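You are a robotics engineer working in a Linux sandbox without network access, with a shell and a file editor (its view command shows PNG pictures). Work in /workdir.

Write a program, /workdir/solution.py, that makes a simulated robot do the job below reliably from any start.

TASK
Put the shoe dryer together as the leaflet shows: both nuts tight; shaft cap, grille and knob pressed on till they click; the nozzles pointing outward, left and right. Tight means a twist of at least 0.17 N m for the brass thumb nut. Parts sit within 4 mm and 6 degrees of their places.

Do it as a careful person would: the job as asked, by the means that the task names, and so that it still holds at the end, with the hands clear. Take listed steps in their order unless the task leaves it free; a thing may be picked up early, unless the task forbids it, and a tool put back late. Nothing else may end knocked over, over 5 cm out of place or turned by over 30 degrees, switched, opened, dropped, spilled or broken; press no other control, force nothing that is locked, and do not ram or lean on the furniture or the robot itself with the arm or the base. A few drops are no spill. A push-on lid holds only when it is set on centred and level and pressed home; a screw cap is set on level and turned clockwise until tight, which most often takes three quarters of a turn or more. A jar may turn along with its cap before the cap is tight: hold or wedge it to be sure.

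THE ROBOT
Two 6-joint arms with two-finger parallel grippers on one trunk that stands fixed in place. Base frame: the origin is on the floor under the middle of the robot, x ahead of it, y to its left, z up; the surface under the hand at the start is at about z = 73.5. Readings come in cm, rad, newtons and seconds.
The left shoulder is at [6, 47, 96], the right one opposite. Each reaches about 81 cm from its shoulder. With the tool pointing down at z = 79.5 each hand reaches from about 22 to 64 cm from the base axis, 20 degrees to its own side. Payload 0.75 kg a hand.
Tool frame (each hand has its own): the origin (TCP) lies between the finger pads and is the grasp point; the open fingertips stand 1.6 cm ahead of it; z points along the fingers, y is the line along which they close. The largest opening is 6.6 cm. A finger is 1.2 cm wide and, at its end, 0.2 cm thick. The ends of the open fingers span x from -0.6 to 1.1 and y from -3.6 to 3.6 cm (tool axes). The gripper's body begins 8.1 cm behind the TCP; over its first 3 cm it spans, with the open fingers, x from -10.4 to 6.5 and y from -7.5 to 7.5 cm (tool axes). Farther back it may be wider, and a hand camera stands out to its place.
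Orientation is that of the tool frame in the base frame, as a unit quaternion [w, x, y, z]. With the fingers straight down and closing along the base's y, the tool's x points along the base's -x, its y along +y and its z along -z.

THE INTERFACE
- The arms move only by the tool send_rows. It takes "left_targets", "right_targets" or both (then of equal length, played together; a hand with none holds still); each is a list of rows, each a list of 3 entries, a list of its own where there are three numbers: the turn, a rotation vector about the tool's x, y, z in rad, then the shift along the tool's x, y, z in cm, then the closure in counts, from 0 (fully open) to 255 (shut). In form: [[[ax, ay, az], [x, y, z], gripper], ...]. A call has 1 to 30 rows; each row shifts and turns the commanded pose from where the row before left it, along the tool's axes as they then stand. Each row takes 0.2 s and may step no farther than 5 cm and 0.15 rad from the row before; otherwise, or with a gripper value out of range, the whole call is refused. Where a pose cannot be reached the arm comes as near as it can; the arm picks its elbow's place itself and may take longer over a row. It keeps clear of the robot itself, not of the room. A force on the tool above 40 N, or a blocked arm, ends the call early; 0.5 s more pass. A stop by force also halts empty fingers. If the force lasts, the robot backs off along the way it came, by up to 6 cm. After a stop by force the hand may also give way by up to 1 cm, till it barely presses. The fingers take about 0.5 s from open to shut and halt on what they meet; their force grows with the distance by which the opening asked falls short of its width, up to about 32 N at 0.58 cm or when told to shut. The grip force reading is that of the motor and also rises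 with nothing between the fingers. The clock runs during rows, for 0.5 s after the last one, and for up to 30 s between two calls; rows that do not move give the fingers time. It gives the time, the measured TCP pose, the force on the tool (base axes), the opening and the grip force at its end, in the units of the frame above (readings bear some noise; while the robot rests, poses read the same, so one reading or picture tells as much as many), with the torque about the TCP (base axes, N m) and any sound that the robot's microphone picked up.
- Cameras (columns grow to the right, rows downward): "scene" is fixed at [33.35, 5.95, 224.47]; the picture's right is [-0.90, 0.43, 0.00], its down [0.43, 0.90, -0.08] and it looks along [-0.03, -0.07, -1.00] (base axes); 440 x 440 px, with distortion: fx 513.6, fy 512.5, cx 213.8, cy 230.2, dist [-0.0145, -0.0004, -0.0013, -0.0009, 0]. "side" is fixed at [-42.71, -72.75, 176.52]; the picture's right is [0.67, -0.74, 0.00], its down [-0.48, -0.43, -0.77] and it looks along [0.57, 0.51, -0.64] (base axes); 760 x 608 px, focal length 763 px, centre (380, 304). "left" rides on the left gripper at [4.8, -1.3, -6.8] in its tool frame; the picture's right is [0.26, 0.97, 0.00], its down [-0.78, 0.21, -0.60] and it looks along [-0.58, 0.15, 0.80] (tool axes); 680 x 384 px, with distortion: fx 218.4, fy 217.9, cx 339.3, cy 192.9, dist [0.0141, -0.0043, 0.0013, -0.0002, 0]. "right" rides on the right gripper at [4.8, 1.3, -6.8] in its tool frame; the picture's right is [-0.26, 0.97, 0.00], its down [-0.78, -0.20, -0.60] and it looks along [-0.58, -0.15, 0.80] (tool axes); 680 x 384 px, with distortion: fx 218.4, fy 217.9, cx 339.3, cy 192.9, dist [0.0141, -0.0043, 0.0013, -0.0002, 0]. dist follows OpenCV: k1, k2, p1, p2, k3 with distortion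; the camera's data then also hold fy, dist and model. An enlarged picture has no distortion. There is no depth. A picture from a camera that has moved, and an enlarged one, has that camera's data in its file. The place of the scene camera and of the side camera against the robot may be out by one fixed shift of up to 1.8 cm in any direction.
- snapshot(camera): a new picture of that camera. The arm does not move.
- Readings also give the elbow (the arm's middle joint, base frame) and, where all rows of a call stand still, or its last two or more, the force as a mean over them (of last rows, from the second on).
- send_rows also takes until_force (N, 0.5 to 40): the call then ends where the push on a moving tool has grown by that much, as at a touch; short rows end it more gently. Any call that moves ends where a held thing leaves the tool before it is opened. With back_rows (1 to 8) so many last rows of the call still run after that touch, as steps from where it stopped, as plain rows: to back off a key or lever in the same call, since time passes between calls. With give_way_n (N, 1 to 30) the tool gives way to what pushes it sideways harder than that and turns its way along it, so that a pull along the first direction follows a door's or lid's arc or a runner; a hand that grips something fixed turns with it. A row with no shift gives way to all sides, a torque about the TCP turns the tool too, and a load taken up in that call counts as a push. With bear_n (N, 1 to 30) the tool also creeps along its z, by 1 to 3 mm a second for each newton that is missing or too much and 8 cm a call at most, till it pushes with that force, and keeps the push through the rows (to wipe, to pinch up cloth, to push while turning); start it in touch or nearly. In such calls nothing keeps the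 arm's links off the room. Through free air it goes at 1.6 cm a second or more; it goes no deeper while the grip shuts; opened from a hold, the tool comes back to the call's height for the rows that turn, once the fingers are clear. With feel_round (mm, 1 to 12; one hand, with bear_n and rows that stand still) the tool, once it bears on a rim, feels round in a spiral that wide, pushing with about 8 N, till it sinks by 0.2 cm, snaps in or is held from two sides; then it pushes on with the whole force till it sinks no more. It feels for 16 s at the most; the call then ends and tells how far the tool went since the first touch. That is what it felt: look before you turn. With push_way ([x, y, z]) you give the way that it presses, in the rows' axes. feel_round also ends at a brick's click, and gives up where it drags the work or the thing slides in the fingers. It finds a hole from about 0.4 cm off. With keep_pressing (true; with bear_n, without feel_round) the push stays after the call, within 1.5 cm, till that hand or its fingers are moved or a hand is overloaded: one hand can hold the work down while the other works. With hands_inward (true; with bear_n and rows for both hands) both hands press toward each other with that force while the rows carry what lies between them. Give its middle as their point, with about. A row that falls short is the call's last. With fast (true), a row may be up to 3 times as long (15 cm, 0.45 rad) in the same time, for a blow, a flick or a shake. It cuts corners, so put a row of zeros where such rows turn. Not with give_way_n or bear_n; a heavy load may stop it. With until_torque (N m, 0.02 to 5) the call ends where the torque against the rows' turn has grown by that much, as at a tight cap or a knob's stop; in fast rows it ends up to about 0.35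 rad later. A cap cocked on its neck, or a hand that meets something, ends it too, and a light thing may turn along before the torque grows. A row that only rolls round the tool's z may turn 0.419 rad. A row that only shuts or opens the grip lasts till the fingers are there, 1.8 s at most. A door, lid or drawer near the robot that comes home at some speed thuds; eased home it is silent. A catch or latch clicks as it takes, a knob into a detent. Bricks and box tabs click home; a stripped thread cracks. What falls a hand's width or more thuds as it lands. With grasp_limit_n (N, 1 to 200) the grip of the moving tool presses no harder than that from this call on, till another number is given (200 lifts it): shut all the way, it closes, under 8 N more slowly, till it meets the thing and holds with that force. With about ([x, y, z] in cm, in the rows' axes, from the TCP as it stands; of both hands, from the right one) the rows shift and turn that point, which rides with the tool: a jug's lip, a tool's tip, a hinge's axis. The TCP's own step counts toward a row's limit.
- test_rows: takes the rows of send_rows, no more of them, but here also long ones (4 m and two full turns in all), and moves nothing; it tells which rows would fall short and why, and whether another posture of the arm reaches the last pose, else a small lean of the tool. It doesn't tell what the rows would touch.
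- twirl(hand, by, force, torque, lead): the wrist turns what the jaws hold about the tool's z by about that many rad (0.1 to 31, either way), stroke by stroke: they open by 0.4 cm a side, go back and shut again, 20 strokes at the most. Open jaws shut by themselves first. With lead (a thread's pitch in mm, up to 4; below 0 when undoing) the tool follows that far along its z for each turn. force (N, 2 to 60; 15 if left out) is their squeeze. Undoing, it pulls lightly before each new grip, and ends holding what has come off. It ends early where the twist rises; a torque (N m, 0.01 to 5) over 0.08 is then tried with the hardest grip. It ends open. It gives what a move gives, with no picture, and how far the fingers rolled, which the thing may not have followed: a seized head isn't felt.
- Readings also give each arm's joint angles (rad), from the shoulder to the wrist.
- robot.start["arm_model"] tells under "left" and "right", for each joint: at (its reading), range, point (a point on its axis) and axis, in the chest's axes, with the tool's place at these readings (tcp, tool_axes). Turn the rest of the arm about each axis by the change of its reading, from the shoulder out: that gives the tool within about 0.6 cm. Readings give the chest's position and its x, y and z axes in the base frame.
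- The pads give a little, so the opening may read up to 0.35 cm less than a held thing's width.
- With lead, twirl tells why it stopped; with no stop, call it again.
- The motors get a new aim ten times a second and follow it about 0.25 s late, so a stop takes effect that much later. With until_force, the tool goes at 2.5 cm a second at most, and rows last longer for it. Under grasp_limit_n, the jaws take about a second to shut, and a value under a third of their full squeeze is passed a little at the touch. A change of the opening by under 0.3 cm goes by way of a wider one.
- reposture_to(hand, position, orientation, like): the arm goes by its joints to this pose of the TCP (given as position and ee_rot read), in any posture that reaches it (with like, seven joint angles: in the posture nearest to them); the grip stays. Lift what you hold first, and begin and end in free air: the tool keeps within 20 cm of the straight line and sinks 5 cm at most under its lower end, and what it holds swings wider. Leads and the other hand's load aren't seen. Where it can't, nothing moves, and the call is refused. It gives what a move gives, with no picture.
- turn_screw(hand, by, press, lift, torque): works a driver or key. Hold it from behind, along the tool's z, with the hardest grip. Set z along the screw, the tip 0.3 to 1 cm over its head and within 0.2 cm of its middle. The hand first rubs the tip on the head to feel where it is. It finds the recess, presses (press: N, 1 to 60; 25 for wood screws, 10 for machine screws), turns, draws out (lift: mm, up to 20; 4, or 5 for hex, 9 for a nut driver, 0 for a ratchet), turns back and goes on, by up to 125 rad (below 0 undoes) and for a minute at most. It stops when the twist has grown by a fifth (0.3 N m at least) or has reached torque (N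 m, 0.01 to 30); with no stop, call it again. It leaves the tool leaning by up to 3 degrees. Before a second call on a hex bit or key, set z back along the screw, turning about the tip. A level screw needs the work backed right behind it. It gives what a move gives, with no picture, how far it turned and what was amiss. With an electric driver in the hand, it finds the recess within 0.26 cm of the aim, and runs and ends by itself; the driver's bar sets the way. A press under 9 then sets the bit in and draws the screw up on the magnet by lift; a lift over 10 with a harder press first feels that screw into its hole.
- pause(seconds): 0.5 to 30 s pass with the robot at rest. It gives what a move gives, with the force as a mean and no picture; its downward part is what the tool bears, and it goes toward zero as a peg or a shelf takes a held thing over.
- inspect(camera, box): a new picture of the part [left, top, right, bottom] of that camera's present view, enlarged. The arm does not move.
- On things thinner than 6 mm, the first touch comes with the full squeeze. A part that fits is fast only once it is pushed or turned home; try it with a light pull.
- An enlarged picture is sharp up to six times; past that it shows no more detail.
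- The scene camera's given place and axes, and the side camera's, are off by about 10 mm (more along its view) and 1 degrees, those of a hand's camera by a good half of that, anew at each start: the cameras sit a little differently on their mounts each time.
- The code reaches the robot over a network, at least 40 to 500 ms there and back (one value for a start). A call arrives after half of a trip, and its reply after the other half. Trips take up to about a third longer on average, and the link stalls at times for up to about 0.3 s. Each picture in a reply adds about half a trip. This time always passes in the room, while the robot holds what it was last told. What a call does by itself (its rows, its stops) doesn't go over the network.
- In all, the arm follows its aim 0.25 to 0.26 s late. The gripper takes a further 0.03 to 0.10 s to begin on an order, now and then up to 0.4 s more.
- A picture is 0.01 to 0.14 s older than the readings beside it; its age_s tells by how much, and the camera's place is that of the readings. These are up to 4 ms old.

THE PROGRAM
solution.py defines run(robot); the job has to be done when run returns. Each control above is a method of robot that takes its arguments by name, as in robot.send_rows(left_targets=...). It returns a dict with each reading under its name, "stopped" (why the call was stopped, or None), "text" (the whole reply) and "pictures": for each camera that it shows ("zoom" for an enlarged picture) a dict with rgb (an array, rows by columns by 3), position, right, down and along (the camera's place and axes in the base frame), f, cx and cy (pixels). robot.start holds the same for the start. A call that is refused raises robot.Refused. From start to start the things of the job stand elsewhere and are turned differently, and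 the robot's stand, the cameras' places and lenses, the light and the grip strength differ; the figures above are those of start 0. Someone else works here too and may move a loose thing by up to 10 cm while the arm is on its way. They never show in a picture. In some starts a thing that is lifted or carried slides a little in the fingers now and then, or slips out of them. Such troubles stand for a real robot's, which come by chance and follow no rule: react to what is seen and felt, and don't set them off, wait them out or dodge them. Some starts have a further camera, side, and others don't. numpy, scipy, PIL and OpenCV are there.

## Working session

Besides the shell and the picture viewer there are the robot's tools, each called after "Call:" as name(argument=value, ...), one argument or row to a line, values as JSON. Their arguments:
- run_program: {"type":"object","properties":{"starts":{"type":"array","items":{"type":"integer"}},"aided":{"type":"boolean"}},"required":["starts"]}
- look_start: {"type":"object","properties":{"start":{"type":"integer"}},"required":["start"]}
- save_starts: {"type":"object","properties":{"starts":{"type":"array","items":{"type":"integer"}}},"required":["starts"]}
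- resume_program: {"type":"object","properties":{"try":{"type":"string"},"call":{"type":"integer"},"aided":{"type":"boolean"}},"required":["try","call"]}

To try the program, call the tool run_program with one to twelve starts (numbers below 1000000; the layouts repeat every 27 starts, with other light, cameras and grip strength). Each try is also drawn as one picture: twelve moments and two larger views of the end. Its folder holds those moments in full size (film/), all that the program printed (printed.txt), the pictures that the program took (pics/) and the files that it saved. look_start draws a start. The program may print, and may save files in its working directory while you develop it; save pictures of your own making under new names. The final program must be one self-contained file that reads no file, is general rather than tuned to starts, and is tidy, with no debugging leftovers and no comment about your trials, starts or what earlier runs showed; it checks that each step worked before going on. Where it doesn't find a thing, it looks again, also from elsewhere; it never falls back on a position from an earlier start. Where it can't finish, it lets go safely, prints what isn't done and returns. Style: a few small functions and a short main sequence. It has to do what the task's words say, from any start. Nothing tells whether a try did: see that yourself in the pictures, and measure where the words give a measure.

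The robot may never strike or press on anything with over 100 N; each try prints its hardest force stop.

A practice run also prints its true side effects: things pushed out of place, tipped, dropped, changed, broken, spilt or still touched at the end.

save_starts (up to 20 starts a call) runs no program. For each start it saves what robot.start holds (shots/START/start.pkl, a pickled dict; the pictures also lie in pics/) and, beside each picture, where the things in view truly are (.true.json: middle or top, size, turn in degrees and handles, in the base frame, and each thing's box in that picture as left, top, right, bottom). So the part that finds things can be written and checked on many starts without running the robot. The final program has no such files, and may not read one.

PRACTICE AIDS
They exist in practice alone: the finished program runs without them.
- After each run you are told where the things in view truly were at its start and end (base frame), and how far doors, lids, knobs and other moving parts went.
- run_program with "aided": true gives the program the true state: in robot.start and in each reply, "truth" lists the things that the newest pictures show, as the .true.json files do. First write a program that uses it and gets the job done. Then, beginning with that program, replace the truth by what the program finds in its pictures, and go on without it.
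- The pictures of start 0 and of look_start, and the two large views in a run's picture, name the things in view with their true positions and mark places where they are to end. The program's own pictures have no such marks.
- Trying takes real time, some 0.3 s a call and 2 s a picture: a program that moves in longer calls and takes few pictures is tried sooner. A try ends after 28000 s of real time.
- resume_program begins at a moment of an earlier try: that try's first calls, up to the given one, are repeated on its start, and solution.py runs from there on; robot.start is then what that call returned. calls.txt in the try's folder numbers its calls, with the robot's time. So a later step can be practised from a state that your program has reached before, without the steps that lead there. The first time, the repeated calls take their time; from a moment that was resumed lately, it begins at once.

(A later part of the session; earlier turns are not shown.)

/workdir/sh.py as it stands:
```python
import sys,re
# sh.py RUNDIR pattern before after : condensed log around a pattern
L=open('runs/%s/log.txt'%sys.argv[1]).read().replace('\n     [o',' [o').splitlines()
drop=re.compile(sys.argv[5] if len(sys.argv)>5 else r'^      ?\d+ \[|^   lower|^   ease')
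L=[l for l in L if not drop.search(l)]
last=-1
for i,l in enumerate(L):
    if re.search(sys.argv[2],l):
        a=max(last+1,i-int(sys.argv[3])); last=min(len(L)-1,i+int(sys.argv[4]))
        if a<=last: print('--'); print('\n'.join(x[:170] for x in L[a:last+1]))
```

Call:
run_program(
  starts=[182,103,194,217,219,225,229,230,232,235,241,242],
  aided=true,
)

```text
start 182: the program ran to its end; ended at 1682 s after 1237 calls; force stops 0; side effects: none; picture: runs/036_start182/film.png
truly, at the start (base frame, cm): dryer housing middle [43.4, 2.9, 77.5], turned -94.0 degrees; yellow fan wheel middle [27.1, 9.1, 74.6], turned 108.0 degrees; blue filter middle [30.8, 41.9, 76.5], turned -21.0 degrees; green charcoal pot middle [29.6, 19.9, 75.6], turned -119.0 degrees; blue filter middle [29.2, 37.8, 76.5], turned -21.0 degrees; green charcoal pot middle [58.5, 8.2, 75.6], turned 9.0 degrees; dryer lid middle [46.1, 33.0, 74.8], turned -83.0 degrees; long air tube middle [72.6, -24.1, 80.6], turned 107.0 degrees; orange nozzle middle [42.1, -18.0, 77.9], turned 180.0 degrees; long air tube middle [64.2, -36.8, 80.6], turned -18.0 degrees; orange nozzle middle [62.0, -20.9, 77.1], turned 119.0 degrees; short air tube middle [26.1, -18.6, 77.6], turned 72.0 degrees; orange nozzle middle [52.0, -36.7, 77.1], turned -15.0 degrees; short air tube middle [56.6, -6.9, 77.6], turned -64.0 degrees; orange nozzle middle [41.4, -45.0, 77.1], turned 7.0 degrees; red shaft cap middle [29.6, -8.3, 74.2], turned 17.0 degrees
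truly, at the end (base frame, cm): dryer housing middle [34.5, 1.1, 77.5], turned -95.0 degrees; yellow fan wheel middle [34.5, 1.1, 76.6], turned -64.0 degrees; blue filter middle [34.2, -3.1, 76.7], turned -5.0 degrees; green charcoal pot middle [33.7, -8.1, 76.4], turned -76.0 degrees; blue filter middle [34.9, 5.3, 76.7], turned -5.0 degrees; green charcoal pot middle [35.2, 10.3, 76.4], turned 125.0 degrees; dryer lid middle [34.4, 1.1, 81.0], turned -95.0 degrees; long air tube middle [37.5, -9.5, 87.2], turned 30.0 degrees; orange nozzle middle [29.5, -10.1, 89.7], turned -94.0 degrees; long air tube middle [39.3, 11.0, 87.2], turned -7.0 degrees; orange nozzle middle [31.3, 13.0, 89.7], turned 87.0 degrees; short air tube middle [31.2, 11.6, 84.2], turned -24.0 degrees; orange nozzle middle [39.4, 12.3, 95.7], turned 85.0 degrees; short air tube middle [29.6, -8.7, 84.2], turned -141.0 degrees; orange nozzle middle [37.4, -10.9, 95.7], turned -94.0 degrees; red shaft cap middle [34.5, 1.1, 78.5], turned 42.0 degrees

start 103: the program ran to its end; ended at 1783 s after 1184 calls; force stops 0; side effects: none; picture: runs/036_start103/film.png
truly, at the start (base frame, cm): dryer housing middle [46.2, -8.3, 77.5], turned 179.0 degrees; yellow fan wheel middle [26.4, -0.1, 74.6], turned -58.0 degrees; blue filter middle [34.1, 29.5, 76.5], turned 0.0 degrees; green charcoal pot middle [31.5, 14.9, 75.6], turned 148.0 degrees; blue filter middle [34.0, 25.1, 76.5], turned 0.0 degrees; green charcoal pot middle [35.5, 7.2, 75.6], turned -153.0 degrees; dryer lid middle [50.8, 18.3, 74.8], turned -89.0 degrees; long air tube middle [52.2, -62.0, 80.6], turned 128.0 degrees; orange nozzle middle [36.8, -30.4, 77.1], turned 37.0 degrees; long air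 tube middle [54.5, -28.3, 80.6], turned 66.0 degrees; orange nozzle middle [50.5, -37.4, 77.1], turned 12.0 degrees; short air tube middle [53.2, -44.3, 77.6], turned -106.0 degrees; orange nozzle middle [33.1, -45.8, 77.1], turned -171.0 degrees; short air tube middle [33.9, -23.2, 77.6], turned -11.0 degrees; orange nozzle middle [31.8, -54.8, 77.1], turned -40.0 degrees; red shaft cap middle [25.3, 8.4, 74.2], turned 59.0 degrees
truly, at the end (base frame, cm): dryer housing middle [41.9, -7.3, 77.5], turned 175.0 degrees; yellow fan wheel middle [41.9, -7.3, 76.6], turned -154.0 degrees; blue filter middle [37.8, -6.9, 76.7], turned -95.0 degrees; green charcoal pot middle [32.7, -6.5, 76.4], turned 67.0 degrees; blue filter middle [46.1, -7.7, 76.7], turned -96.0 degrees; green charcoal pot middle [51.1, -8.1, 76.4], turned 141.0 degrees; dryer lid middle [41.9, -7.4, 81.0], turned 175.0 degrees; long air tube middle [51.7, -12.1, 87.2], turned -56.0 degrees; orange nozzle middle [30.7, -2.3, 89.7], turned 175.0 degrees; long air tube middle [31.4, -10.5, 87.2], turned -120.0 degrees; orange nozzle middle [53.1, -12.3, 95.7], turned -6.0 degrees; short air tube middle [52.4, -4.2, 84.2], turned 142.0 degrees; orange nozzle middle [53.8, -4.2, 89.7], turned -4.0 degrees; short air tube middle [32.1, -2.5, 84.2], turned 171.0 degrees; orange nozzle middle [30.0, -10.4, 95.7], turned 174.0 degrees; red shaft cap middle [41.9, -7.3, 78.5], turned 11.0 degrees

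start 194: the program ran to its end; ended at 1980 s after 1429 calls; force stops 0; side effects: none; picture: runs/036_start194/film.png
truly, at the start (base frame, cm): dryer housing middle [46.2, -1.8, 77.5], turned -86.0 degrees; yellow fan wheel middle [30.8, 4.6, 74.6], turned 13.0 degrees; blue filter middle [30.6, 28.6, 76.5], turned 1.0 degrees; green charcoal pot middle [34.7, 42.9, 75.6], turned 114.0 degrees; blue filter middle [30.7, 24.2, 76.5], turned 1.0 degrees; green charcoal pot middle [38.6, 17.0, 75.6], turned -168.0 degrees; dryer lid middle [50.5, 30.4, 74.8], turned 91.0 degrees; long air tube middle [31.1, -37.7, 80.6], turned 84.0 degrees; orange nozzle middle [57.7, -19.7, 77.9], turned 171.0 degrees; long air tube middle [43.3, -51.0, 80.6], turned -164.0 degrees; orange nozzle middle [42.2, -34.4, 77.1], turned -102.0 degrees; short air tube middle [30.9, -16.1, 77.6], turned 161.0 degrees; orange nozzle middle [43.7, -42.7, 77.1], turned 31.0 degrees; short air tube middle [31.9, -27.0, 77.6], turned 26.0 degrees; orange nozzle middle [54.4, -40.4, 77.9], turned 171.0 degrees; red shaft cap middle [58.7, 5.2, 74.2], turned 151.0 degrees
truly, at the end (base frame, cm): dryer housing middle [37.2, -2.2, 77.5], turned -89.0 degrees; yellow fan wheel middle [37.2, -2.3, 76.6], turned -165.0 degrees; blue filter middle [37.2, -6.5, 76.7], turned 0.0 degrees; green charcoal pot middle [37.1, 6.9, 76.4], turned 26.0 degrees; blue filter middle [37.2, 1.9, 76.7], turned 1.0 degrees; green charcoal pot middle [37.2, -11.5, 76.4], turned -113.0 degrees; dryer lid middle [37.1, -2.3, 81.0], turned -89.0 degrees; long air tube middle [41.0, 7.9, 87.2], turned 33.0 degrees; orange nozzle middle [33.2, -13.9, 89.7], turned -90.0 degrees; long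 air tube middle [41.2, -12.5, 87.2], turned 109.0 degrees; orange nozzle middle [41.0, 9.4, 95.7], turned 91.0 degrees; short air tube middle [33.2, -12.5, 84.2], turned 144.0 degrees; orange nozzle middle [41.3, -13.8, 95.7], turned -88.0 degrees; short air tube middle [33.0, 7.8, 84.2], turned 164.0 degrees; orange nozzle middle [33.0, 9.1, 89.7], turned 89.0 degrees; red shaft cap middle [37.2, -2.2, 78.5], turned 94.0 degrees

start 217: the program ran to its end; ended at 2129 s after 1413 calls; force stops 0; side effects: sb cream green tipped; sb cream green was pushed out of place; picture: runs/036_start217/film.png
truly, at the start (base frame, cm): dryer housing middle [49.8, -9.2, 77.5], turned -94.0 degrees; yellow fan wheel middle [35.2, -9.5, 74.6], turned 17.0 degrees; blue filter middle [34.8, 35.3, 76.5], turned -16.0 degrees; green charcoal pot middle [34.4, 12.9, 75.6], turned 128.0 degrees; blue filter middle [33.6, 31.0, 76.5], turned -16.0 degrees; green charcoal pot middle [35.0, -0.7, 75.6], turned 81.0 degrees; dryer lid middle [51.3, 22.3, 74.8], turned -84.0 degrees; long air tube middle [70.7, -29.1, 80.6], turned -62.0 degrees; orange nozzle middle [29.8, -22.5, 77.1], turned -119.0 degrees; long air tube middle [63.6, -36.4, 80.6], turned -44.0 degrees; orange nozzle middle [39.8, -36.7, 77.1], turned 97.0 degrees; short air tube middle [73.1, -46.0, 77.6], turned 122.0 degrees; orange nozzle middle [48.2, -39.5, 77.9], turned -19.0 degrees; short air tube middle [64.2, -24.1, 77.6], turned 5.0 degrees; orange nozzle middle [46.9, -64.5, 75.0], turned -57.0 degrees; red shaft cap middle [29.1, -2.9, 74.2], turned 136.0 degrees
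truly, at the end (base frame, cm): dryer housing middle [41.5, -7.4, 77.5], turned -95.0 degrees; yellow fan wheel middle [41.4, -7.5, 76.6], turned -80.0 degrees; blue filter middle [41.9, -3.3, 76.7], turned -5.0 degrees; green charcoal pot middle [42.4, 1.7, 76.4], turned 143.0 degrees; blue filter middle [41.0, -11.6, 76.7], turned -5.0 degrees; green charcoal pot middle [40.5, -16.5, 76.4], turned -15.0 degrees; dryer lid middle [41.4, -7.5, 81.0], turned -95.0 degrees; long air tube middle [44.4, -18.0, 87.2], turned 41.0 degrees; orange nozzle middle [46.4, 3.6, 95.7], turned 85.0 degrees; long air tube middle [46.3, 2.3, 87.2], turned 4.0 degrees; orange nozzle middle [38.4, 4.5, 89.7], turned 85.0 degrees; short air tube middle [36.5, -17.2, 84.2], turned 118.0 degrees; orange nozzle middle [44.3, -19.5, 95.7], turned -94.0 degrees; short air tube middle [38.3, 3.1, 84.2], turned 0.0 degrees; orange nozzle middle [36.4, -18.6, 89.7], turned -93.0 degrees; red shaft cap middle [41.5, -7.4, 78.5], turned 136.0 degrees

start 219: the program ran to its end; ended at 2645 s after 1867 calls; force stops 0; side effects: none; picture: runs/036_start219/film.png
truly, at the start (base frame, cm): dryer housing middle [52.5, 1.6, 77.5], turned 120.0 degrees; yellow fan wheel middle [31.6, 9.8, 74.6], turned -140.0 degrees; blue filter middle [37.2, 45.6, 76.5], turned -26.0 degrees; green charcoal pot middle [30.0, 26.3, 75.6], turned -149.0 degrees; blue filter middle [35.3, 41.6, 76.5], turned -26.0 degrees; green charcoal pot middle [37.7, 22.4, 75.6], turned 60.0 degrees; dryer lid middle [54.0, 34.5, 74.8], turned -76.0 degrees; long air tube middle [35.2, -29.0, 80.6], turned -83.0 degrees; orange nozzle middle [49.3, -18.9, 77.9], turned -180.0 degrees; long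 air tube middle [36.2, -40.0, 80.6], turned 172.0 degrees; orange nozzle middle [40.7, -20.3, 77.1], turned 17.0 degrees; short air tube middle [41.7, -49.5, 77.6], turned 134.0 degrees; orange nozzle middle [49.1, -30.0, 77.9], turned -180.0 degrees; short air tube middle [53.3, -47.1, 77.6], turned 151.0 degrees; orange nozzle middle [67.2, -37.2, 77.1], turned -159.0 degrees; red shaft cap middle [35.9, -3.6, 74.2], turned 23.0 degrees
truly, at the end (base frame, cm): dryer housing middle [43.9, 3.4, 77.5], turned 123.0 degrees; yellow fan wheel middle [43.9, 3.3, 76.6], turned 77.0 degrees; blue filter middle [46.0, -0.2, 76.7], turned 33.0 degrees; green charcoal pot middle [48.9, -4.5, 76.4], turned -102.0 degrees; blue filter middle [41.6, 6.9, 76.7], turned 33.0 degrees; green charcoal pot middle [38.9, 11.1, 76.4], turned -94.0 degrees; dryer lid middle [43.9, 3.3, 81.0], turned 123.0 degrees; long air tube middle [35.0, 9.7, 87.2], turned -6.0 degrees; orange nozzle middle [34.3, 10.9, 95.7], turned 123.0 degrees; long air tube middle [46.1, -7.4, 87.2], turned -159.0 degrees; orange nozzle middle [40.9, 15.1, 89.7], turned 124.0 degrees; short air tube middle [41.7, 13.9, 84.2], turned 141.0 degrees; orange nozzle middle [46.9, -8.6, 95.7], turned -57.0 degrees; short air tube middle [52.9, -3.1, 84.2], turned 146.0 degrees; orange nozzle middle [53.6, -4.3, 89.7], turned -55.0 degrees; red shaft cap middle [43.9, 3.4, 78.5], turned 87.0 degrees

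start 225: the program ran to its end; ended at 1903 s after 1132 calls; force stops 0; side effects: none; picture: runs/036_start225/film.png
truly, at the start (base frame, cm): dryer housing middle [46.5, -4.7, 77.5], turned 92.0 degrees; yellow fan wheel middle [28.3, 0.7, 74.6], turned -73.0 degrees; blue filter middle [28.3, 37.9, 76.5], turned 11.0 degrees; green charcoal pot middle [24.1, -11.9, 75.6], turned 153.0 degrees; blue filter middle [29.1, 33.6, 76.5], turned 11.0 degrees; green charcoal pot middle [31.8, 25.7, 75.6], turned -125.0 degrees; dryer lid middle [44.8, 31.5, 74.8], turned -86.0 degrees; long air tube middle [57.4, -36.2, 80.6], turned -136.0 degrees; orange nozzle middle [37.6, -24.0, 77.1], turned -48.0 degrees; long air tube middle [50.7, -53.3, 80.6], turned 50.0 degrees; orange nozzle middle [33.8, -31.4, 77.1], turned -174.0 degrees; short air tube middle [50.2, -25.2, 77.6], turned 119.0 degrees; orange nozzle middle [43.5, -35.2, 77.9], turned -147.0 degrees; short air tube middle [27.8, -39.7, 77.6], turned -15.0 degrees; orange nozzle middle [58.1, -45.9, 75.0], turned -25.0 degrees; red shaft cap middle [26.4, 21.1, 74.2], turned -14.0 degrees
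truly, at the end (base frame, cm): dryer housing middle [30.6, -3.9, 77.5], turned 93.0 degrees; yellow fan wheel middle [30.6, -3.9, 76.6], turned 72.0 degrees; blue filter middle [30.4, 0.3, 76.7], turned -177.0 degrees; green charcoal pot middle [31.0, -13.0, 76.4], turned 55.0 degrees; blue filter middle [30.8, -8.1, 76.7], turned 3.0 degrees; green charcoal pot middle [30.2, 5.3, 76.4], turned 100.0 degrees; dryer lid middle [30.5, -3.8, 81.0], turned 93.0 degrees; long air tube middle [27.0, -14.2, 87.2], turned -43.0 degrees; orange nozzle middle [35.2, -15.1, 89.7], turned -87.0 degrees; long air tube middle [26.1, 6.2, 87.2], turned 119.0 degrees; orange nozzle middle [27.1, -15.6, 95.7], turned -87.0 degrees; short air tube middle [34.0, 6.5, 84.2], turned -65.0 degrees; orange nozzle middle [34.1, 7.9, 89.7], turned 90.0 degrees; short air tube middle [35.1, -13.8, 84.2], turned 78.0 degrees; orange nozzle middle [26.0, 7.6, 95.7], turned 93.0 degrees; red shaft cap middle [30.6, -3.9, 78.5], turned 85.0 degrees

start 229: the program ran to its end; ended at 1841 s after 1286 calls; force stops 0; side effects: none; picture: runs/036_start229/film.png
truly, at the start (base frame, cm): dryer housing middle [44.0, 6.5, 77.5], turned -90.0 degrees; yellow fan wheel middle [30.0, 15.7, 74.6], turned 117.0 degrees; blue filter middle [31.7, 45.5, 76.5], turned 1.0 degrees; green charcoal pot middle [26.6, 28.8, 75.6], turned 112.0 degrees; blue filter middle [31.8, 41.1, 76.5], turned 1.0 degrees; green charcoal pot middle [25.2, 55.3, 75.6], turned -169.0 degrees; dryer lid middle [47.1, 39.7, 74.8], turned -99.0 degrees; long air tube middle [49.6, -38.2, 80.6], turned -166.0 degrees; orange nozzle middle [57.4, -15.9, 75.0], turned 49.0 degrees; long air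 tube middle [52.2, -43.6, 80.6], turned 2.0 degrees; orange nozzle middle [29.6, -13.4, 77.1], turned -18.0 degrees; short air tube middle [54.6, 2.1, 77.6], turned 174.0 degrees; orange nozzle middle [31.4, -33.6, 77.1], turned 123.0 degrees; short air tube middle [24.8, -31.7, 77.6], turned 52.0 degrees; orange nozzle middle [35.5, -35.3, 75.8], turned -79.0 degrees; red shaft cap middle [54.5, -10.4, 74.2], turned 80.0 degrees
truly, at the end (base frame, cm): dryer housing middle [32.3, 6.3, 77.5], turned -90.0 degrees; yellow fan wheel middle [32.3, 6.3, 76.6], turned 107.0 degrees; blue filter middle [32.3, 10.5, 76.7], turned 0.0 degrees; green charcoal pot middle [32.2, -2.9, 76.4], turned -62.0 degrees; blue filter middle [32.3, 2.1, 76.7], turned -180.0 degrees; green charcoal pot middle [32.3, 15.5, 76.4], turned 104.0 degrees; dryer lid middle [32.4, 6.3, 81.0], turned -90.0 degrees; long air tube middle [36.4, -3.9, 87.2], turned 103.0 degrees; orange nozzle middle [36.4, 17.8, 95.7], turned 90.0 degrees; long air tube middle [36.4, 16.4, 87.2], turned -56.0 degrees; orange nozzle middle [28.3, 17.8, 89.7], turned 90.0 degrees; short air tube middle [28.3, 16.4, 84.2], turned -174.0 degrees; orange nozzle middle [28.4, -5.2, 89.7], turned -90.0 degrees; short air tube middle [28.4, -3.9, 84.2], turned 42.0 degrees; orange nozzle middle [36.4, -5.3, 95.7], turned -91.0 degrees; brass thumb nut middle [37.9, 6.3, 80.8], turned -117.0 degrees

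start 230: the program ran to its end; ended at 2190 s after 1346 calls; force stops 0; side effects: none; picture: runs/036_start230/film.png
truly, at the start (base frame, cm): dryer housing middle [48.0, -9.9, 77.5], turned -89.0 degrees; yellow fan wheel middle [32.7, -5.5, 74.6], turned 93.0 degrees; blue filter middle [41.9, 26.4, 76.5], turned -18.0 degrees; green charcoal pot middle [31.9, 8.3, 75.6], turned 66.0 degrees; blue filter middle [40.5, 22.2, 76.5], turned -18.0 degrees; green charcoal pot middle [60.9, -10.0, 75.6], turned -149.0 degrees; dryer lid middle [54.7, 20.1, 74.8], turned -89.0 degrees; long air tube middle [72.8, -44.1, 80.6], turned 14.0 degrees; orange nozzle middle [40.6, -33.8, 77.1], turned 5.0 degrees; long air tube middle [66.2, -26.5, 80.6], turned 54.0 degrees; orange nozzle middle [65.5, -39.6, 75.4], turned -22.0 degrees; short air tube middle [58.8, -31.3, 77.6], turned 178.0 degrees; orange nozzle middle [42.8, -45.3, 77.1], turned -154.0 degrees; short air tube middle [29.2, -33.7, 77.6], turned -13.0 degrees; orange nozzle middle [33.6, -41.4, 77.1], turned 108.0 degrees; red shaft cap middle [32.4, 24.3, 74.2], turned -130.0 degrees
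truly, at the end (base frame, cm): dryer housing middle [39.3, -10.4, 77.5], turned -90.0 degrees; yellow fan wheel middle [39.3, -10.4, 76.6], turned 106.0 degrees; blue filter middle [39.3, -6.2, 76.7], turned -180.0 degrees; green charcoal pot middle [39.3, -1.3, 76.4], turned 66.0 degrees; blue filter middle [39.4, -14.5, 76.7], turned 0.0 degrees; green charcoal pot middle [39.4, -19.7, 76.4], turned 99.0 degrees; dryer lid middle [39.3, -10.5, 81.0], turned -90.0 degrees; long air tube middle [43.4, -20.7, 87.2], turned -76.0 degrees; orange nozzle middle [43.4, -22.1, 95.7], turned -89.0 degrees; long air tube middle [43.3, -0.2, 87.2], turned 41.0 degrees; orange nozzle middle [43.3, 1.2, 95.7], turned 90.0 degrees; short air tube middle [35.3, -20.7, 84.2], turned 121.0 degrees; orange nozzle middle [35.2, -22.1, 89.7], turned -90.0 degrees; short air tube middle [35.3, -0.3, 84.2], turned -143.0 degrees; orange nozzle middle [35.3, 1.2, 89.7], turned 90.0 degrees; red shaft cap middle [39.3, -10.4, 78.5], turned -124.0 degrees

start 232: the program ran to its end; ended at 1780 s after 1321 calls; force stops 0; side effects: none; picture: runs/036_start232/film.png
truly, at the start (base frame, cm): dryer housing middle [54.9, 12.3, 77.5], turned -84.0 degrees; yellow fan wheel middle [40.3, 12.8, 74.6], turned 70.0 degrees; blue filter middle [38.4, 47.5, 76.5], turned 16.0 degrees; green charcoal pot middle [42.3, 58.0, 75.6], turned -175.0 degrees; blue filter middle [39.6, 43.2, 76.5], turned 16.0 degrees; green charcoal pot middle [35.8, -2.4, 75.6], turned -20.0 degrees; dryer lid middle [55.0, 45.6, 74.8], turned 84.0 degrees; long air tube middle [72.3, -7.6, 80.6], turned -132.0 degrees; orange nozzle middle [38.7, -13.4, 77.1], turned -1.0 degrees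; long air tube middle [49.6, -34.8, 80.6], turned -151.0 degrees; orange nozzle middle [64.6, -23.4, 75.0], turned -64.0 degrees; short air tube middle [42.4, 0.3, 77.6], turned 11.0 degrees; orange nozzle middle [40.3, -22.5, 77.1], turned -124.0 degrees; short air tube middle [62.2, -12.4, 77.6], turned 16.0 degrees; orange nozzle middle [33.2, -25.0, 77.1], turned -89.0 degrees; red shaft cap middle [43.4, 25.2, 74.2], turned 22.0 degrees
truly, at the end (base frame, cm): dryer housing middle [47.8, 13.6, 77.5], turned -86.0 degrees; yellow fan wheel middle [47.8, 13.6, 76.6], turned 19.0 degrees; blue filter middle [47.4, 17.8, 76.7], turned 4.0 degrees; green charcoal pot middle [48.4, 4.5, 76.4], turned -129.0 degrees; blue filter middle [48.1, 9.5, 76.7], turned 4.0 degrees; green charcoal pot middle [47.2, 22.8, 76.4], turned 88.0 degrees; dryer lid middle [47.8, 13.7, 81.0], turned -86.0 degrees; long air tube middle [52.5, 3.7, 87.2], turned -159.0 degrees; orange nozzle middle [51.0, 25.5, 95.7], turned 94.0 degrees; long air tube middle [51.1, 24.1, 87.2], turned 122.0 degrees; orange nozzle middle [44.5, 1.9, 89.7], turned -86.0 degrees; short air tube middle [43.1, 23.5, 84.2], turned 1.0 degrees; orange nozzle middle [52.6, 2.2, 95.7], turned -86.0 degrees; short air tube middle [44.4, 3.2, 84.2], turned -13.0 degrees; orange nozzle middle [43.0, 24.9, 89.7], turned 93.0 degrees; red shaft cap middle [47.7, 13.6, 78.5], turned -61.0 degrees

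start 235: the program ran to its end; ended at 1897 s after 1193 calls; force stops 0; side effects: none; picture: runs/036_start235/film.png
truly, at the start (base frame, cm): dryer housing middle [39.0, 6.5, 77.5], turned -90.0 degrees; yellow fan wheel middle [22.0, 19.4, 74.6], turned 95.0 degrees; blue filter middle [23.8, 40.2, 76.5], turned 3.0 degrees; green charcoal pot middle [22.0, 50.1, 75.6], turned 126.0 degrees; blue filter middle [24.0, 35.8, 76.5], turned 3.0 degrees; green charcoal pot middle [54.5, 6.5, 75.6], turned -73.0 degrees; dryer lid middle [42.3, 38.9, 74.8], turned -71.0 degrees; long air tube middle [50.2, -23.3, 80.6], turned 29.0 degrees; orange nozzle middle [53.0, -17.9, 75.0], turned -11.0 degrees; long air tube middle [21.3, -23.0, 80.6], turned 34.0 degrees; orange nozzle middle [37.3, -18.6, 77.9], turned 176.0 degrees; short air tube middle [28.6, -30.4, 77.6], turned -152.0 degrees; orange nozzle middle [36.8, -25.6, 77.9], turned 176.0 degrees; short air tube middle [56.2, -10.5, 77.6], turned -103.0 degrees; orange nozzle middle [46.2, -39.9, 77.1], turned -20.0 degrees; red shaft cap middle [20.3, -5.8, 74.2], turned 94.0 degrees
truly, at the end (base frame, cm): dryer housing middle [40.3, 6.1, 77.5], turned -95.0 degrees; yellow fan wheel middle [40.2, 6.1, 76.6], turned 100.0 degrees; blue filter middle [40.6, 10.3, 76.7], turned -4.0 degrees; green charcoal pot middle [39.6, -3.0, 76.4], turned -138.0 degrees; blue filter middle [39.9, 1.9, 76.7], turned 176.0 degrees; green charcoal pot middle [41.0, 15.3, 76.4], turned 17.0 degrees; dryer lid middle [40.3, 6.1, 81.0], turned -95.0 degrees; long air tube middle [45.2, 16.0, 87.2], turned -19.0 degrees; orange nozzle middle [35.4, -5.1, 89.7], turned -94.0 degrees; long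 air tube middle [43.4, -4.4, 87.2], turned 34.0 degrees; orange nozzle middle [37.5, 18.0, 89.7], turned 82.0 degrees; short air tube middle [35.4, -3.7, 84.2], turned -176.0 degrees; orange nozzle middle [45.4, 17.4, 95.7], turned 84.0 degrees; short air tube middle [37.2, 16.6, 84.2], turned 52.0 degrees; orange nozzle middle [43.3, -5.8, 95.7], turned -96.0 degrees; red shaft cap middle [40.3, 6.1, 78.5], turned -6.0 degrees

start 241: the program ran to its end; ended at 2041 s after 1306 calls; force stops 0; side effects: none; picture: runs/036_start241/film.png
truly, at the start (base frame, cm): dryer housing middle [58.9, -9.1, 77.5], turned -87.0 degrees; yellow fan wheel middle [36.9, 6.4, 74.6], turned -141.0 degrees; blue filter middle [47.0, 33.1, 76.5], turned -13.0 degrees; green charcoal pot middle [46.3, 16.3, 75.6], turned 156.0 degrees; blue filter middle [46.0, 28.8, 76.5], turned -13.0 degrees; green charcoal pot middle [38.2, -20.7, 75.6], turned 34.0 degrees; dryer lid middle [60.3, 25.9, 74.8], turned -91.0 degrees; long air tube middle [68.8, -56.6, 80.6], turned -113.0 degrees; orange nozzle middle [40.5, -30.3, 77.1], turned 6.0 degrees; long air tube middle [73.1, -48.2, 80.6], turned -136.0 degrees; orange nozzle middle [68.3, -38.1, 75.0], turned 24.0 degrees; short air tube middle [71.9, -24.4, 77.6], turned 160.0 degrees; orange nozzle middle [44.7, -37.3, 77.1], turned 69.0 degrees; short air tube middle [65.0, -43.9, 77.6], turned 82.0 degrees; orange nozzle middle [41.5, -56.5, 77.1], turned 97.0 degrees; red shaft cap middle [39.9, -6.1, 74.2], turned -147.0 degrees
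truly, at the end (base frame, cm): dryer housing middle [44.2, -8.4, 77.5], turned -83.0 degrees; yellow fan wheel middle [44.2, -8.4, 76.6], turned -69.0 degrees; blue filter middle [43.8, -4.1, 76.7], turned 7.0 degrees; green charcoal pot middle [43.2, 0.8, 76.4], turned 24.0 degrees; blue filter middle [44.8, -12.5, 76.7], turned 7.0 degrees; green charcoal pot middle [45.2, -17.5, 76.4], turned 88.0 degrees; dryer lid middle [44.3, -8.5, 81.0], turned -83.0 degrees; long air tube middle [47.1, 2.1, 87.2], turned -71.0 degrees; orange nozzle middle [49.8, -19.6, 95.7], turned -83.0 degrees; long air tube middle [49.6, -18.1, 87.2], turned 160.0 degrees; orange nozzle middle [41.8, -20.4, 89.7], turned -83.0 degrees; short air tube middle [41.6, -19.0, 84.2], turned 100.0 degrees; orange nozzle middle [47.0, 3.5, 95.7], turned 97.0 degrees; short air tube middle [39.1, 1.2, 84.2], turned 130.0 degrees; orange nozzle middle [39.0, 2.5, 89.7], turned 96.0 degrees; red shaft cap middle [44.2, -8.4, 78.5], turned -165.0 degrees

start 242: the program ran to its end; ended at 1431 s after 941 calls; force stops 0; side effects: none; picture: runs/036_start242/film.png
truly, at the start (base frame, cm): dryer housing middle [50.2, -4.3, 77.5], turned -174.0 degrees; yellow fan wheel middle [50.4, 10.8, 74.6], turned 176.0 degrees; blue filter middle [37.0, 30.7, 76.5], turned 26.0 degrees; green charcoal pot middle [58.3, 11.4, 75.6], turned 1.0 degrees; blue filter middle [38.9, 26.8, 76.5], turned 26.0 degrees; green charcoal pot middle [29.9, 27.3, 75.6], turned 74.0 degrees; dryer lid middle [57.7, 34.6, 74.8], turned -104.0 degrees; long air tube middle [46.1, -47.2, 80.6], turned -128.0 degrees; orange nozzle middle [35.5, -19.9, 77.1], turned 164.0 degrees; long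 air tube middle [59.8, -43.6, 80.6], turned -12.0 degrees; orange nozzle middle [55.4, -26.9, 77.1], turned 76.0 degrees; short air tube middle [30.9, -3.6, 77.6], turned -131.0 degrees; orange nozzle middle [47.1, -32.0, 77.9], turned 180.0 degrees; short air tube middle [66.6, -18.9, 77.6], turned -179.0 degrees; orange nozzle middle [37.7, -48.7, 75.0], turned -109.0 degrees; red shaft cap middle [38.6, 11.2, 74.2], turned -134.0 degrees
truly, at the end (base frame, cm): dryer housing middle [50.2, -4.5, 77.5], turned -114.0 degrees; yellow fan wheel middle [50.2, -4.5, 76.6], turned -167.0 degrees; blue filter middle [48.5, -8.4, 76.7], turned 156.0 degrees; green charcoal pot middle [46.5, -13.0, 76.4], turned 108.0 degrees; blue filter middle [52.0, -0.7, 76.7], turned -24.0 degrees; green charcoal pot middle [53.9, 4.0, 76.4], turned 100.0 degrees; dryer lid middle [50.2, -4.5, 81.0], turned -114.0 degrees; long air tube middle [46.1, -47.2, 80.6], turned -128.0 degrees; orange nozzle middle [35.5, -19.9, 77.1], turned 164.0 degrees; long air tube middle [59.8, -43.6, 80.6], turned -12.0 degrees; orange nozzle middle [56.3, -27.1, 77.1], turned 93.0 degrees; short air tube middle [37.1, 41.0, 77.6], turned -107.0 degrees; orange nozzle middle [49.5, -33.6, 77.9], turned 165.0 degrees; short air tube middle [66.6, -18.9, 77.6], turned -179.0 degrees; orange nozzle middle [37.7, -48.7, 75.0], turned -109.0 degrees; red shaft cap middle [50.2, -4.5, 78.5], turned 34.0 degrees
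```

```bash
cd /workdir; for d in runs/036_start*; do echo == $d; grep "^Trouble\|^Stopped\|Not done\|put together\|Error" $d/log.txt | uniq -c; done
```

```text
== runs/036_start103
      1 Trouble: the nut is not tight yet
      1 The shoe dryer is put together.
== runs/036_start182
      1 Trouble: the nozzle does not sit right
      1 The shoe dryer is put together.
== runs/036_start194
      1 Trouble: the filter does not go in
      1 Trouble: the short tube does not sit right
      1 The shoe dryer is put together.
== runs/036_start217
      1 Trouble: the filter does not go in
      1 Trouble: the filter is not in the fingers
      1 Trouble: the knob is not where it was
      1 The shoe dryer is put together.
== runs/036_start219
      1 Trouble: the nut is not tight yet
      1 Trouble: the nozzle does not go in
      1 Trouble: the nozzle does not sit right
      1 Trouble: the nozzle is not in the fingers
      1 Trouble: the nozzle does not go in
      1 Trouble: the nozzle did not stay where it was put
      1 The shoe dryer is put together.
== runs/036_start225
      1 The shoe dryer is put together.
== runs/036_start229
      1 The shoe dryer is put together.
== runs/036_start230
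      1 Trouble: the filter does not sit right
      1 Trouble: the nozzle is not where it was
      1 The shoe dryer is put together.
== runs/036_start232
      1 Trouble: the cap is not where it was
      1 Trouble: the nozzle does not sit right
      1 The shoe dryer is put together.
== runs/036_start235
      1 The shoe dryer is put together.
== runs/036_start241
      1 The shoe dryer is put together.
== runs/036_start242
      1 Trouble: the nut is not tight yet
      2 Trouble: the nut is not on its stud
      2 Trouble: the nut is not in the fingers
      1 Trouble: the right hand's camera does not find the housing
      1 Trouble: something keeps the nut off the table
      1 Trouble: the right hand's camera does not find the housing
      1 Trouble: the nut is not where it was
      3 Trouble: the right hand's camera does not find the housing
      1 Stopped: the right hand's camera does not find the housing
      1 Not done: nut, nut, grille, knob, long tube, long tube, short tube, short tube, nozzle, nozzle, nozzle, nozzle
```

```bash
cd /workdir && grep -n "Trouble\|^MOVE nut\|TIGHTEN\|SITE\|== done" runs/036_start242/log.txt | head -40; python sh.py 036_start242 "Trouble: the nut is not tight yet" 150 5 '^\s+\[o|^      \d' | cut -c1-190 | tail -130
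```

```text
54:SITE [50.63 -4.52 73.7 ] [44.63 -2.52 73.7 ]
140:== done fan call 125 cpu 28 wall 218
187:== done cap call 162 cpu 29 wall 248
243:== done filter call 207 cpu 31 wall 286
291:== done filter call 243 cpu 33 wall 315
349:== done pot call 292 cpu 35 wall 364
397:== done pot call 329 cpu 36 wall 397
451:== done lid call 373 cpu 38 wall 431
452:MOVE nut right True 3.3 [ 30.9  -29.04  75.57] [-0.19  0.32 -0.93] [45.16  2.42 80.7 ]
505:TIGHTEN left 7.1 3.9000000000000012 [ 0.07 -0.08 -0.99]
542:Trouble: the nut is not tight yet
548:TIGHTEN left 9.3 3.9000000000000004 [ 0.07 -0.08 -0.99]
604:Trouble: the nut is not on its stud
616:TIGHTEN right 10.8 3.9000000000000004 [ 0.07  0.08 -0.99]
648:Trouble: the nut is not on its stud
678:MOVE nut right True 4.6 [48.47 -1.21 82.38] [ 0.08  0.35 -0.93] [47.41 -2.4  80.7 ]
691:Trouble: the nut is not in the fingers
711:MOVE nut right True 5.6 [47.35 -1.2  82.29] [ 0.09  0.36 -0.93] [47.41 -2.4  80.7 ]
723:Trouble: the nut is not in the fingers
744:MOVE nut right True 5.1 [ 35.37 -35.8   75.29] [-0.25 -0.28 -0.93] [47.41 -2.4  80.7 ]
775:Trouble: the right hand's camera does not find the housing
780:Trouble: something keeps the nut off the table
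805:MOVE nut right True 5.3 [ 36.54 -29.58  75.39] [-0.19  0.16 -0.97] [47.41 -2.4  80.7 ]
836:Trouble: the right hand's camera does not find the housing
859:MOVE nut right True 5.3 [ 37.44 -36.13  75.35] [-0.02  0.26 -0.97] [47.41 -2.4  80.7 ]
865:Trouble: the nut is not where it was
889:MOVE nut right True 5.1 [ 29.64 -33.27  75.29] [-0.34  0.15 -0.93] [47.41 -2.4  80.7 ]
920:Trouble: the right hand's camera does not find the housing
944:MOVE nut right True 5.3 [ 35.87 -29.93  75.37] [-0.03  0.26 -0.97] [47.41 -2.4  80.7 ]
978:Trouble: the right hand's camera does not find the housing
1004:MOVE nut right True 5.3 [ 37.91 -35.5   75.35] [-0.24 -0.1  -0.97] [47.41 -2.4  80.7 ]
1035:Trouble: the right hand's camera does not find the housing
1062:    raise Trouble(f"the {side} hand's camera does not find the housing")
1063:<run_path>.Trouble: the right hand's camera does not find the housing
  travel right [54.89 -2.05 81.68] risk 0.5 13
  housing 0.7 85 [-0.06  0.22 -0.11] [ 0.09 -0.32  0.01] [o070] c278
  hold 0.65 126 3.83 [ 0.03 -0.04 -0.01  0.36  0.64 -0.51] [o071] c279
  seat 0.69 86 [-0.06  0.24 -0.  ] load off [-0.11 -0.44  3.77 -0.71  0.96 -0.05] [o072] c279
  hold 0.67 117 3.83 [ 0.07  0.04 -0.11  0.2   0.02 -0.28] [o073] c281
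  seat 0.64 62 [-0.03  0.24  0.05] load off [-0.48 -0.5   1.1  -1.55  1.07 -0.06] [o074] c281
   lower [-0.   -0.    0.19] [2.4 2.9 6.5]
  hold 0.66 105 3.83 [ 0.01  0.01 -0.   -0.03  0.15  0.04] [o075] c287
   in 0.19 [0.01 0.01 1.  ]
  housing 0.61 125 [-0.05  0.15  0.06] [-0.92 -0.02  0.42] [o076] c291
  track pot 0.69 120 0.69 [ 0.21  0.08 -0.08] [ 1.13  0.93 -1.56] [o077] c292
  FINAL pot False [0.06 0.14 0.15 0.51 1.69 0.  ]
== done pot call 292 cpu 35 wall 364
MOVE pot left True 5.8 [58.92 11.01 77.1 ] [ 0.25 -0.28 -0.93] [36.63 -4.19 74.3 ]
  travel right [ 24. -66. 106.] risk 1.0 30
  travel left [57.69 12.37 82.64] risk 0.9 26
  track pot 0.61 137 0.61 [0.1  0.25 0.17] [ 0.23  0.09 -0.2 ] [o078] c295
  track pot 0.6 137 0.6 [ 0.   -0.   -0.04] [ 0.1  -0.   -0.02] [o079] c297
   ease 1.93 left 0.24 [-4.4  3.2  0.6] None
   ease 0.24 left 0.14 [ 3.  -1.1 -2. ] None
  at pick [ 0.05 -0.11 -0.07]
  hold 0.52 130 3.81 [-0.03 -0.06  0.1   1.2   0.8  -1.12] [o080] c304
  travel left [36.77 -4.24 81.81] risk 1.0 25
  housing 0.64 302 [ 0.06 -0.04 -0.04] [ 0.26 -0.04 -0.13] [o081] c306
  hold 0.62 131 3.81 [ 0.02  0.01  0.01 -0.29  0.32  0.29] [o082] c307
  seat 0.63 297 [ 0.03 -0.03  0.05] load off [ 0.15  0.22  4.09  1.18 -1.07  0.02] [o083] c307
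  hold 0.64 131 3.81 [ 0.    0.01 -0.01 -0.12  0.04  0.12] [o084] c309
  seat 0.58 208 [ 0.02 -0.02 -0.03] load off [ 0.09 -0.08  1.75  0.04  0.56 -0.08] [o085] c309
   lower [-0.   -0.    0.44] [ 2.1 -0.2  1.8]
   lower [0.03 0.01 0.35] [ 1.1 -1.5  1.7]
   lower [0.01 0.01 0.28] [ 1.4 -0.7  2.2]
   lower [-0.01  0.04  0.09] [ 0.5 -1.4  0.9]
   lower [ 0.    0.01 -0.01] [ 1.1 -0.3  1.3]
   lower [ 0.03 -0.   -0.04] [-0.8  0.   5.6]
   lower [ 0.04 -0.   -0.05] [-1.6  3.3  7.3]
  hold 0.62 85 3.81 [ 0.04 -0.01 -0.05  0.09  0.23 -0.08] [o086] c324
   in -0.02 [0.01 0.   1.  ]
  housing 0.53 538 [ 0.03  0.02 -0.1 ] [ 0.14 -0.01  0.09] [o087] c328
  track pot 0.69 115 0.69 [ 0.02  0.11 -0.05] [-0.21  0.56  0.25] [o088] c329
  FINAL pot False [ 0.11  0.05 -0.1  -0.36  1.31  0.  ]
== done pot call 329 cpu 36 wall 397
MOVE lid left True 1.2 [52.11 25.17 75.81] [-0. -0. -1.] [45.81 -3.13 79.7 ]
  travel left [35.11 -0.75 87.  ] risk 0.9 25
  housing 0.59 512 [ 0.11 -0.02 -0.19] [-0.08 -0.29  0.25] [o089] c331
  travel left [52.11 25.17 80.71] risk 0.4 12
  track lid 0.7 543 0.7 [0.09 0.28 0.24] [-0.04 -0.3   0.38] [o090] c333
  track lid 0.71 517 0.71 [ 0.   -0.08  0.01] [-0.14  0.07 -0.06] [o091] c335
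   ease 1.64 left 0.25 [ 1.5 -0.1  1.6] None
   ease 0.25 left 0.36 [-5.3  2.5  0.8] None
   ease 0.36 left 0.23 [ 3.  -1.6 -0.8] None
   ease 0.23 left 0.24 [ 3.1 -0.3 -2.1] None
  at pick [-0.09 -0.14 -0.18]
  hold 0.65 420 2.56 [ 0.01 -0.22  0.17  0.21 -0.07 -0.07] [o092] c344
  travel left [35.18 -0.79 86.79] risk 0.7 19
  hold 0.67 420 2.56 [-0.01 -0.    0.03  0.27  0.01  0.07] [o093] c346
  seat 0.0 0 [0. 0. 0.] load off [ 0.17  0.04  4.42  1.41 -0.71 -0.45] [o094] c346
  hold 0.69 421 2.56 [ 0.   -0.    0.    0.02 -0.01 -0.01] [o095] c348
  seat 0.0 0 [0. 0. 0.] load off [ 0.14  0.13  2.73  0.03 -0.17  0.05] [o096] c348
   lower [-0.   -0.    1.03] [-2.3  4.6 -1.1]
   lower [-0.01  0.01  0.67] [-3.3  4.3 -1.1]
   lower [ 0.07 -0.08  0.54] [-1.3  1.  -0.9]
   lower [ 0.1  -0.16  0.57] [ 0.4 -1.9 -0.7]
   lower [ 0.11 -0.15  0.36] [ 1.3 -1.5 -0.9]
   lower [ 0.12 -0.16  0.27] [ 1.1 -1.4 -0.1]
   lower [ 0.14 -0.14  0.2 ] [ 1.3 -1.   0. ]
   lower [ 0.15 -0.15  0.17] [-1.2  0.   3.1]
   lower [ 0.15 -0.16  0.15] [-0.4  3.2  7.9]
  hold 0.69 412 2.57 [ 0.01 -0.03  0.17  0.77  0.44 -0.05] [o097] c369
   in -0.02 [0. 0. 1.]
  track lid 0.69 555 0.69 [-0.05 -0.07 -0.01] [ 0.01 -0.05 -0.11] [o098] c373
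  FINAL lid False [ 0.03 -0.04 -0.03 -0.1   0.1   0.15]
== done lid call 373 cpu 38 wall 431
MOVE nut right True 3.3 [ 30.9  -29.04  75.57] [-0.19  0.32 -0.93] [45.16  2.42 80.7 ]
  travel left [ 24.  66. 106.] risk 1.1 33
  travel right [ 31.57 -30.19  79.86] risk 0.8 22
  track nut 0.62 145 0.62 [ 0.1  -0.13  0.11] [-0.21 -0.12  0.04] [o099] c377
  track nut 0.58 146 0.58 [-0.01 -0.04 -0.04] [-0.26 -0.17 -0.07] [o100] c379
   ease 1.5 left 0.14 [1.3 0.4 1.9] None
  at pick [0.11 0.02 0.09]
  hold 0.62 147 2.3 [ 0.04 -0.07 -0.05  0.29  0.83 -0.27] [o101] c385
  travel right [45.14  2.36 86.68] risk 1.0 29
  housing 0.58 232 [ 0.01 -0.06  0.02] [ 0.43 -0.41 -0.02] [o102] c387
  hold 0.72 148 2.3 [ 0.01 -0.01  0.02  0.09  0.5  -0.08] [o103] c388
  seat 0.57 135 [-0.02 -0.01  0.  ] load off [ 0.1  -0.77  2.68 -2.08  0.69 -0.11] [o104] c388
  hold 0.71 148 2.3 [ 0.   -0.   -0.    0.06 -0.03 -0.06] [o105] c390
  seat 0.5 113 [ 0.06 -0.02 -0.  ] load off [-0.04  0.39  1.95  0.38 -0.43 -0.09] [o106] c390
   lower [-0.   -0.    0.54] [-0.3 -1.7  1. ]
   lower [0.02 0.04 0.21] [-1.7 -2.9  0.2]
   lower [0.02 0.05 0.09] [-2.4 -3.3  0.9]
   lower [0.03 0.06 0.08] [-0.2 -1.6  5.5]
  hold 0.63 149 2.3 [ 0.01  0.   -0.03 -0.07  0.7   0.07] [o107] c412
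   in 0.1 [0.01 0.01 1.  ]
  housing 0.64 293 [ 0.07  0.04 -0.02] [ 0.32 -0.41 -0.05] [o108] c416
  track nut 0.66 146 0.66 [-0.09 -0.01  0.12] [-0.05  0.88  0.23] [o109] c417
  FINAL nut False [-0.29 -0.01  0.22 -0.67  1.42 -0.  ]
TIGHTEN left 7.1 3.9000000000000012 [ 0.07 -0.08 -0.99]
  travel right [ 24. -66. 106.] risk 1.1 31
  travel left [44.8   3.   86.93] risk 1.2 34
  track nut 0.71 141 0.71 [-0.01 -0.07  0.32] [ 0.06  0.03 -0.  ] [o110] c422
  track nut 0.65 142 0.65 [-0.02 -0.01 -0.1 ] [0.02 0.15 0.06] [o111] c424
   ease 1.11 left 0.26 [-5.   5.7  0.8] None
   ease 0.26 left 0.31 [ 0.2 -2.1 -0.3] stopped in row 1 (left hand): the force 
  at pick [ 0.12 -0.11 -0.26]
   stroke 0.0 twist -0.04 idle -0.02 [-7.   5.2  1.1] 2.13 None
  track nut 0.57 142 0.57 [ 0.12 -0.08 -0.05] [-0.17  0.    0.26] [o112] c433
   nut [ 0.09 -0.16  0.17] tool [-0.16  0.25  1.31  1.36  1.32  0.49]
   stroke 0.0 twist -0.02 idle 0.02 [-1.7  3.3  0.3] 2.24 stopped in row 11 (left hand): the torque grew by the amount asked; th
    wrench -1.044 twist -0.07 idle 0.02 [-3.7  3.2 -2.9] 2.24
    wrench -0.953 twist 0.08 idle 0.02 [-2.3  2.4  4.2] 2.24
    wrench -0.858 twist 0.16 idle 0.02 [-1.1  0.8  5.3] 2.19
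    wrench -0.813 twist 0.19 idle 0.02 [-1.4  2.1  8.3] 2.19
    wrench -0.767 twist 0.25 idle 0.02 [-2.   0.5  6.2] 2.19
    wrench -0.722 twist 0.27 idle 0.02 [-0.6  2.3  5.4] 2.19
    wrench -0.671 twist 0.35 idle 0.02 [-2.6  1.6  5.2] 2.19
  track nut 0.55 142 0.55 [-0.07  0.06 -0.  ] [-0.08 -0.07  0.22] [o113] c448
   nut [ 0.02 -0.11  0.19] tool [ 0.01  0.04 -0.48 -0.06  0.53  1.77]
   stroke 1.6 twist 0.03 idle -0.0 [ 0.8  2.5 -7. ] 2.39 None
  track nut 0.59 142 0.59 [ 0.37 -0.22 -0.05] [-0.07  0.07 -0.04] [o114] c458
   nut [ 0.39 -0.32  0.2 ] tool [-0.67  0.43  0.34  0.63  0.42  0.06]
   stroke 5.3 twist -0.01 idle -0.01 [-1.6  4.2  0. ] 2.35 None
  track nut 0.14 139 0.14 [ 0.64 -0.34 -0.23] [ 0.03 -0.04  0.04] [o115] c467
  housing 0.59 387 [ 0.43 -1.39  0.  ] [ 0.05 -0.09  0.37] [o116] c469
  track nut 0.66 141 0.66 [-0.37  0.36 -0.  ] [ 0.07  0.05 -0.2 ] [o117] c470
  TIGHT 0 9.1 [0.02 0.04 0.71]
Trouble: the nut is not tight yet
  travel left [ 24.  66. 106.] risk 1.2 36
  housing 0.54 964 [-0.11  0.11 -0.  ] [-0.02  0.04 -0.12] [o118] c481
  found nozzle 0.37 [ 41.55 -46.46  79.43] -0.33 [o119] c481
TIGHTEN left 9.3 3.9000000000000004 [ 0.07 -0.08 -0.99]
  travel left [45.43  1.48 86.82] risk 1.0 29
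```

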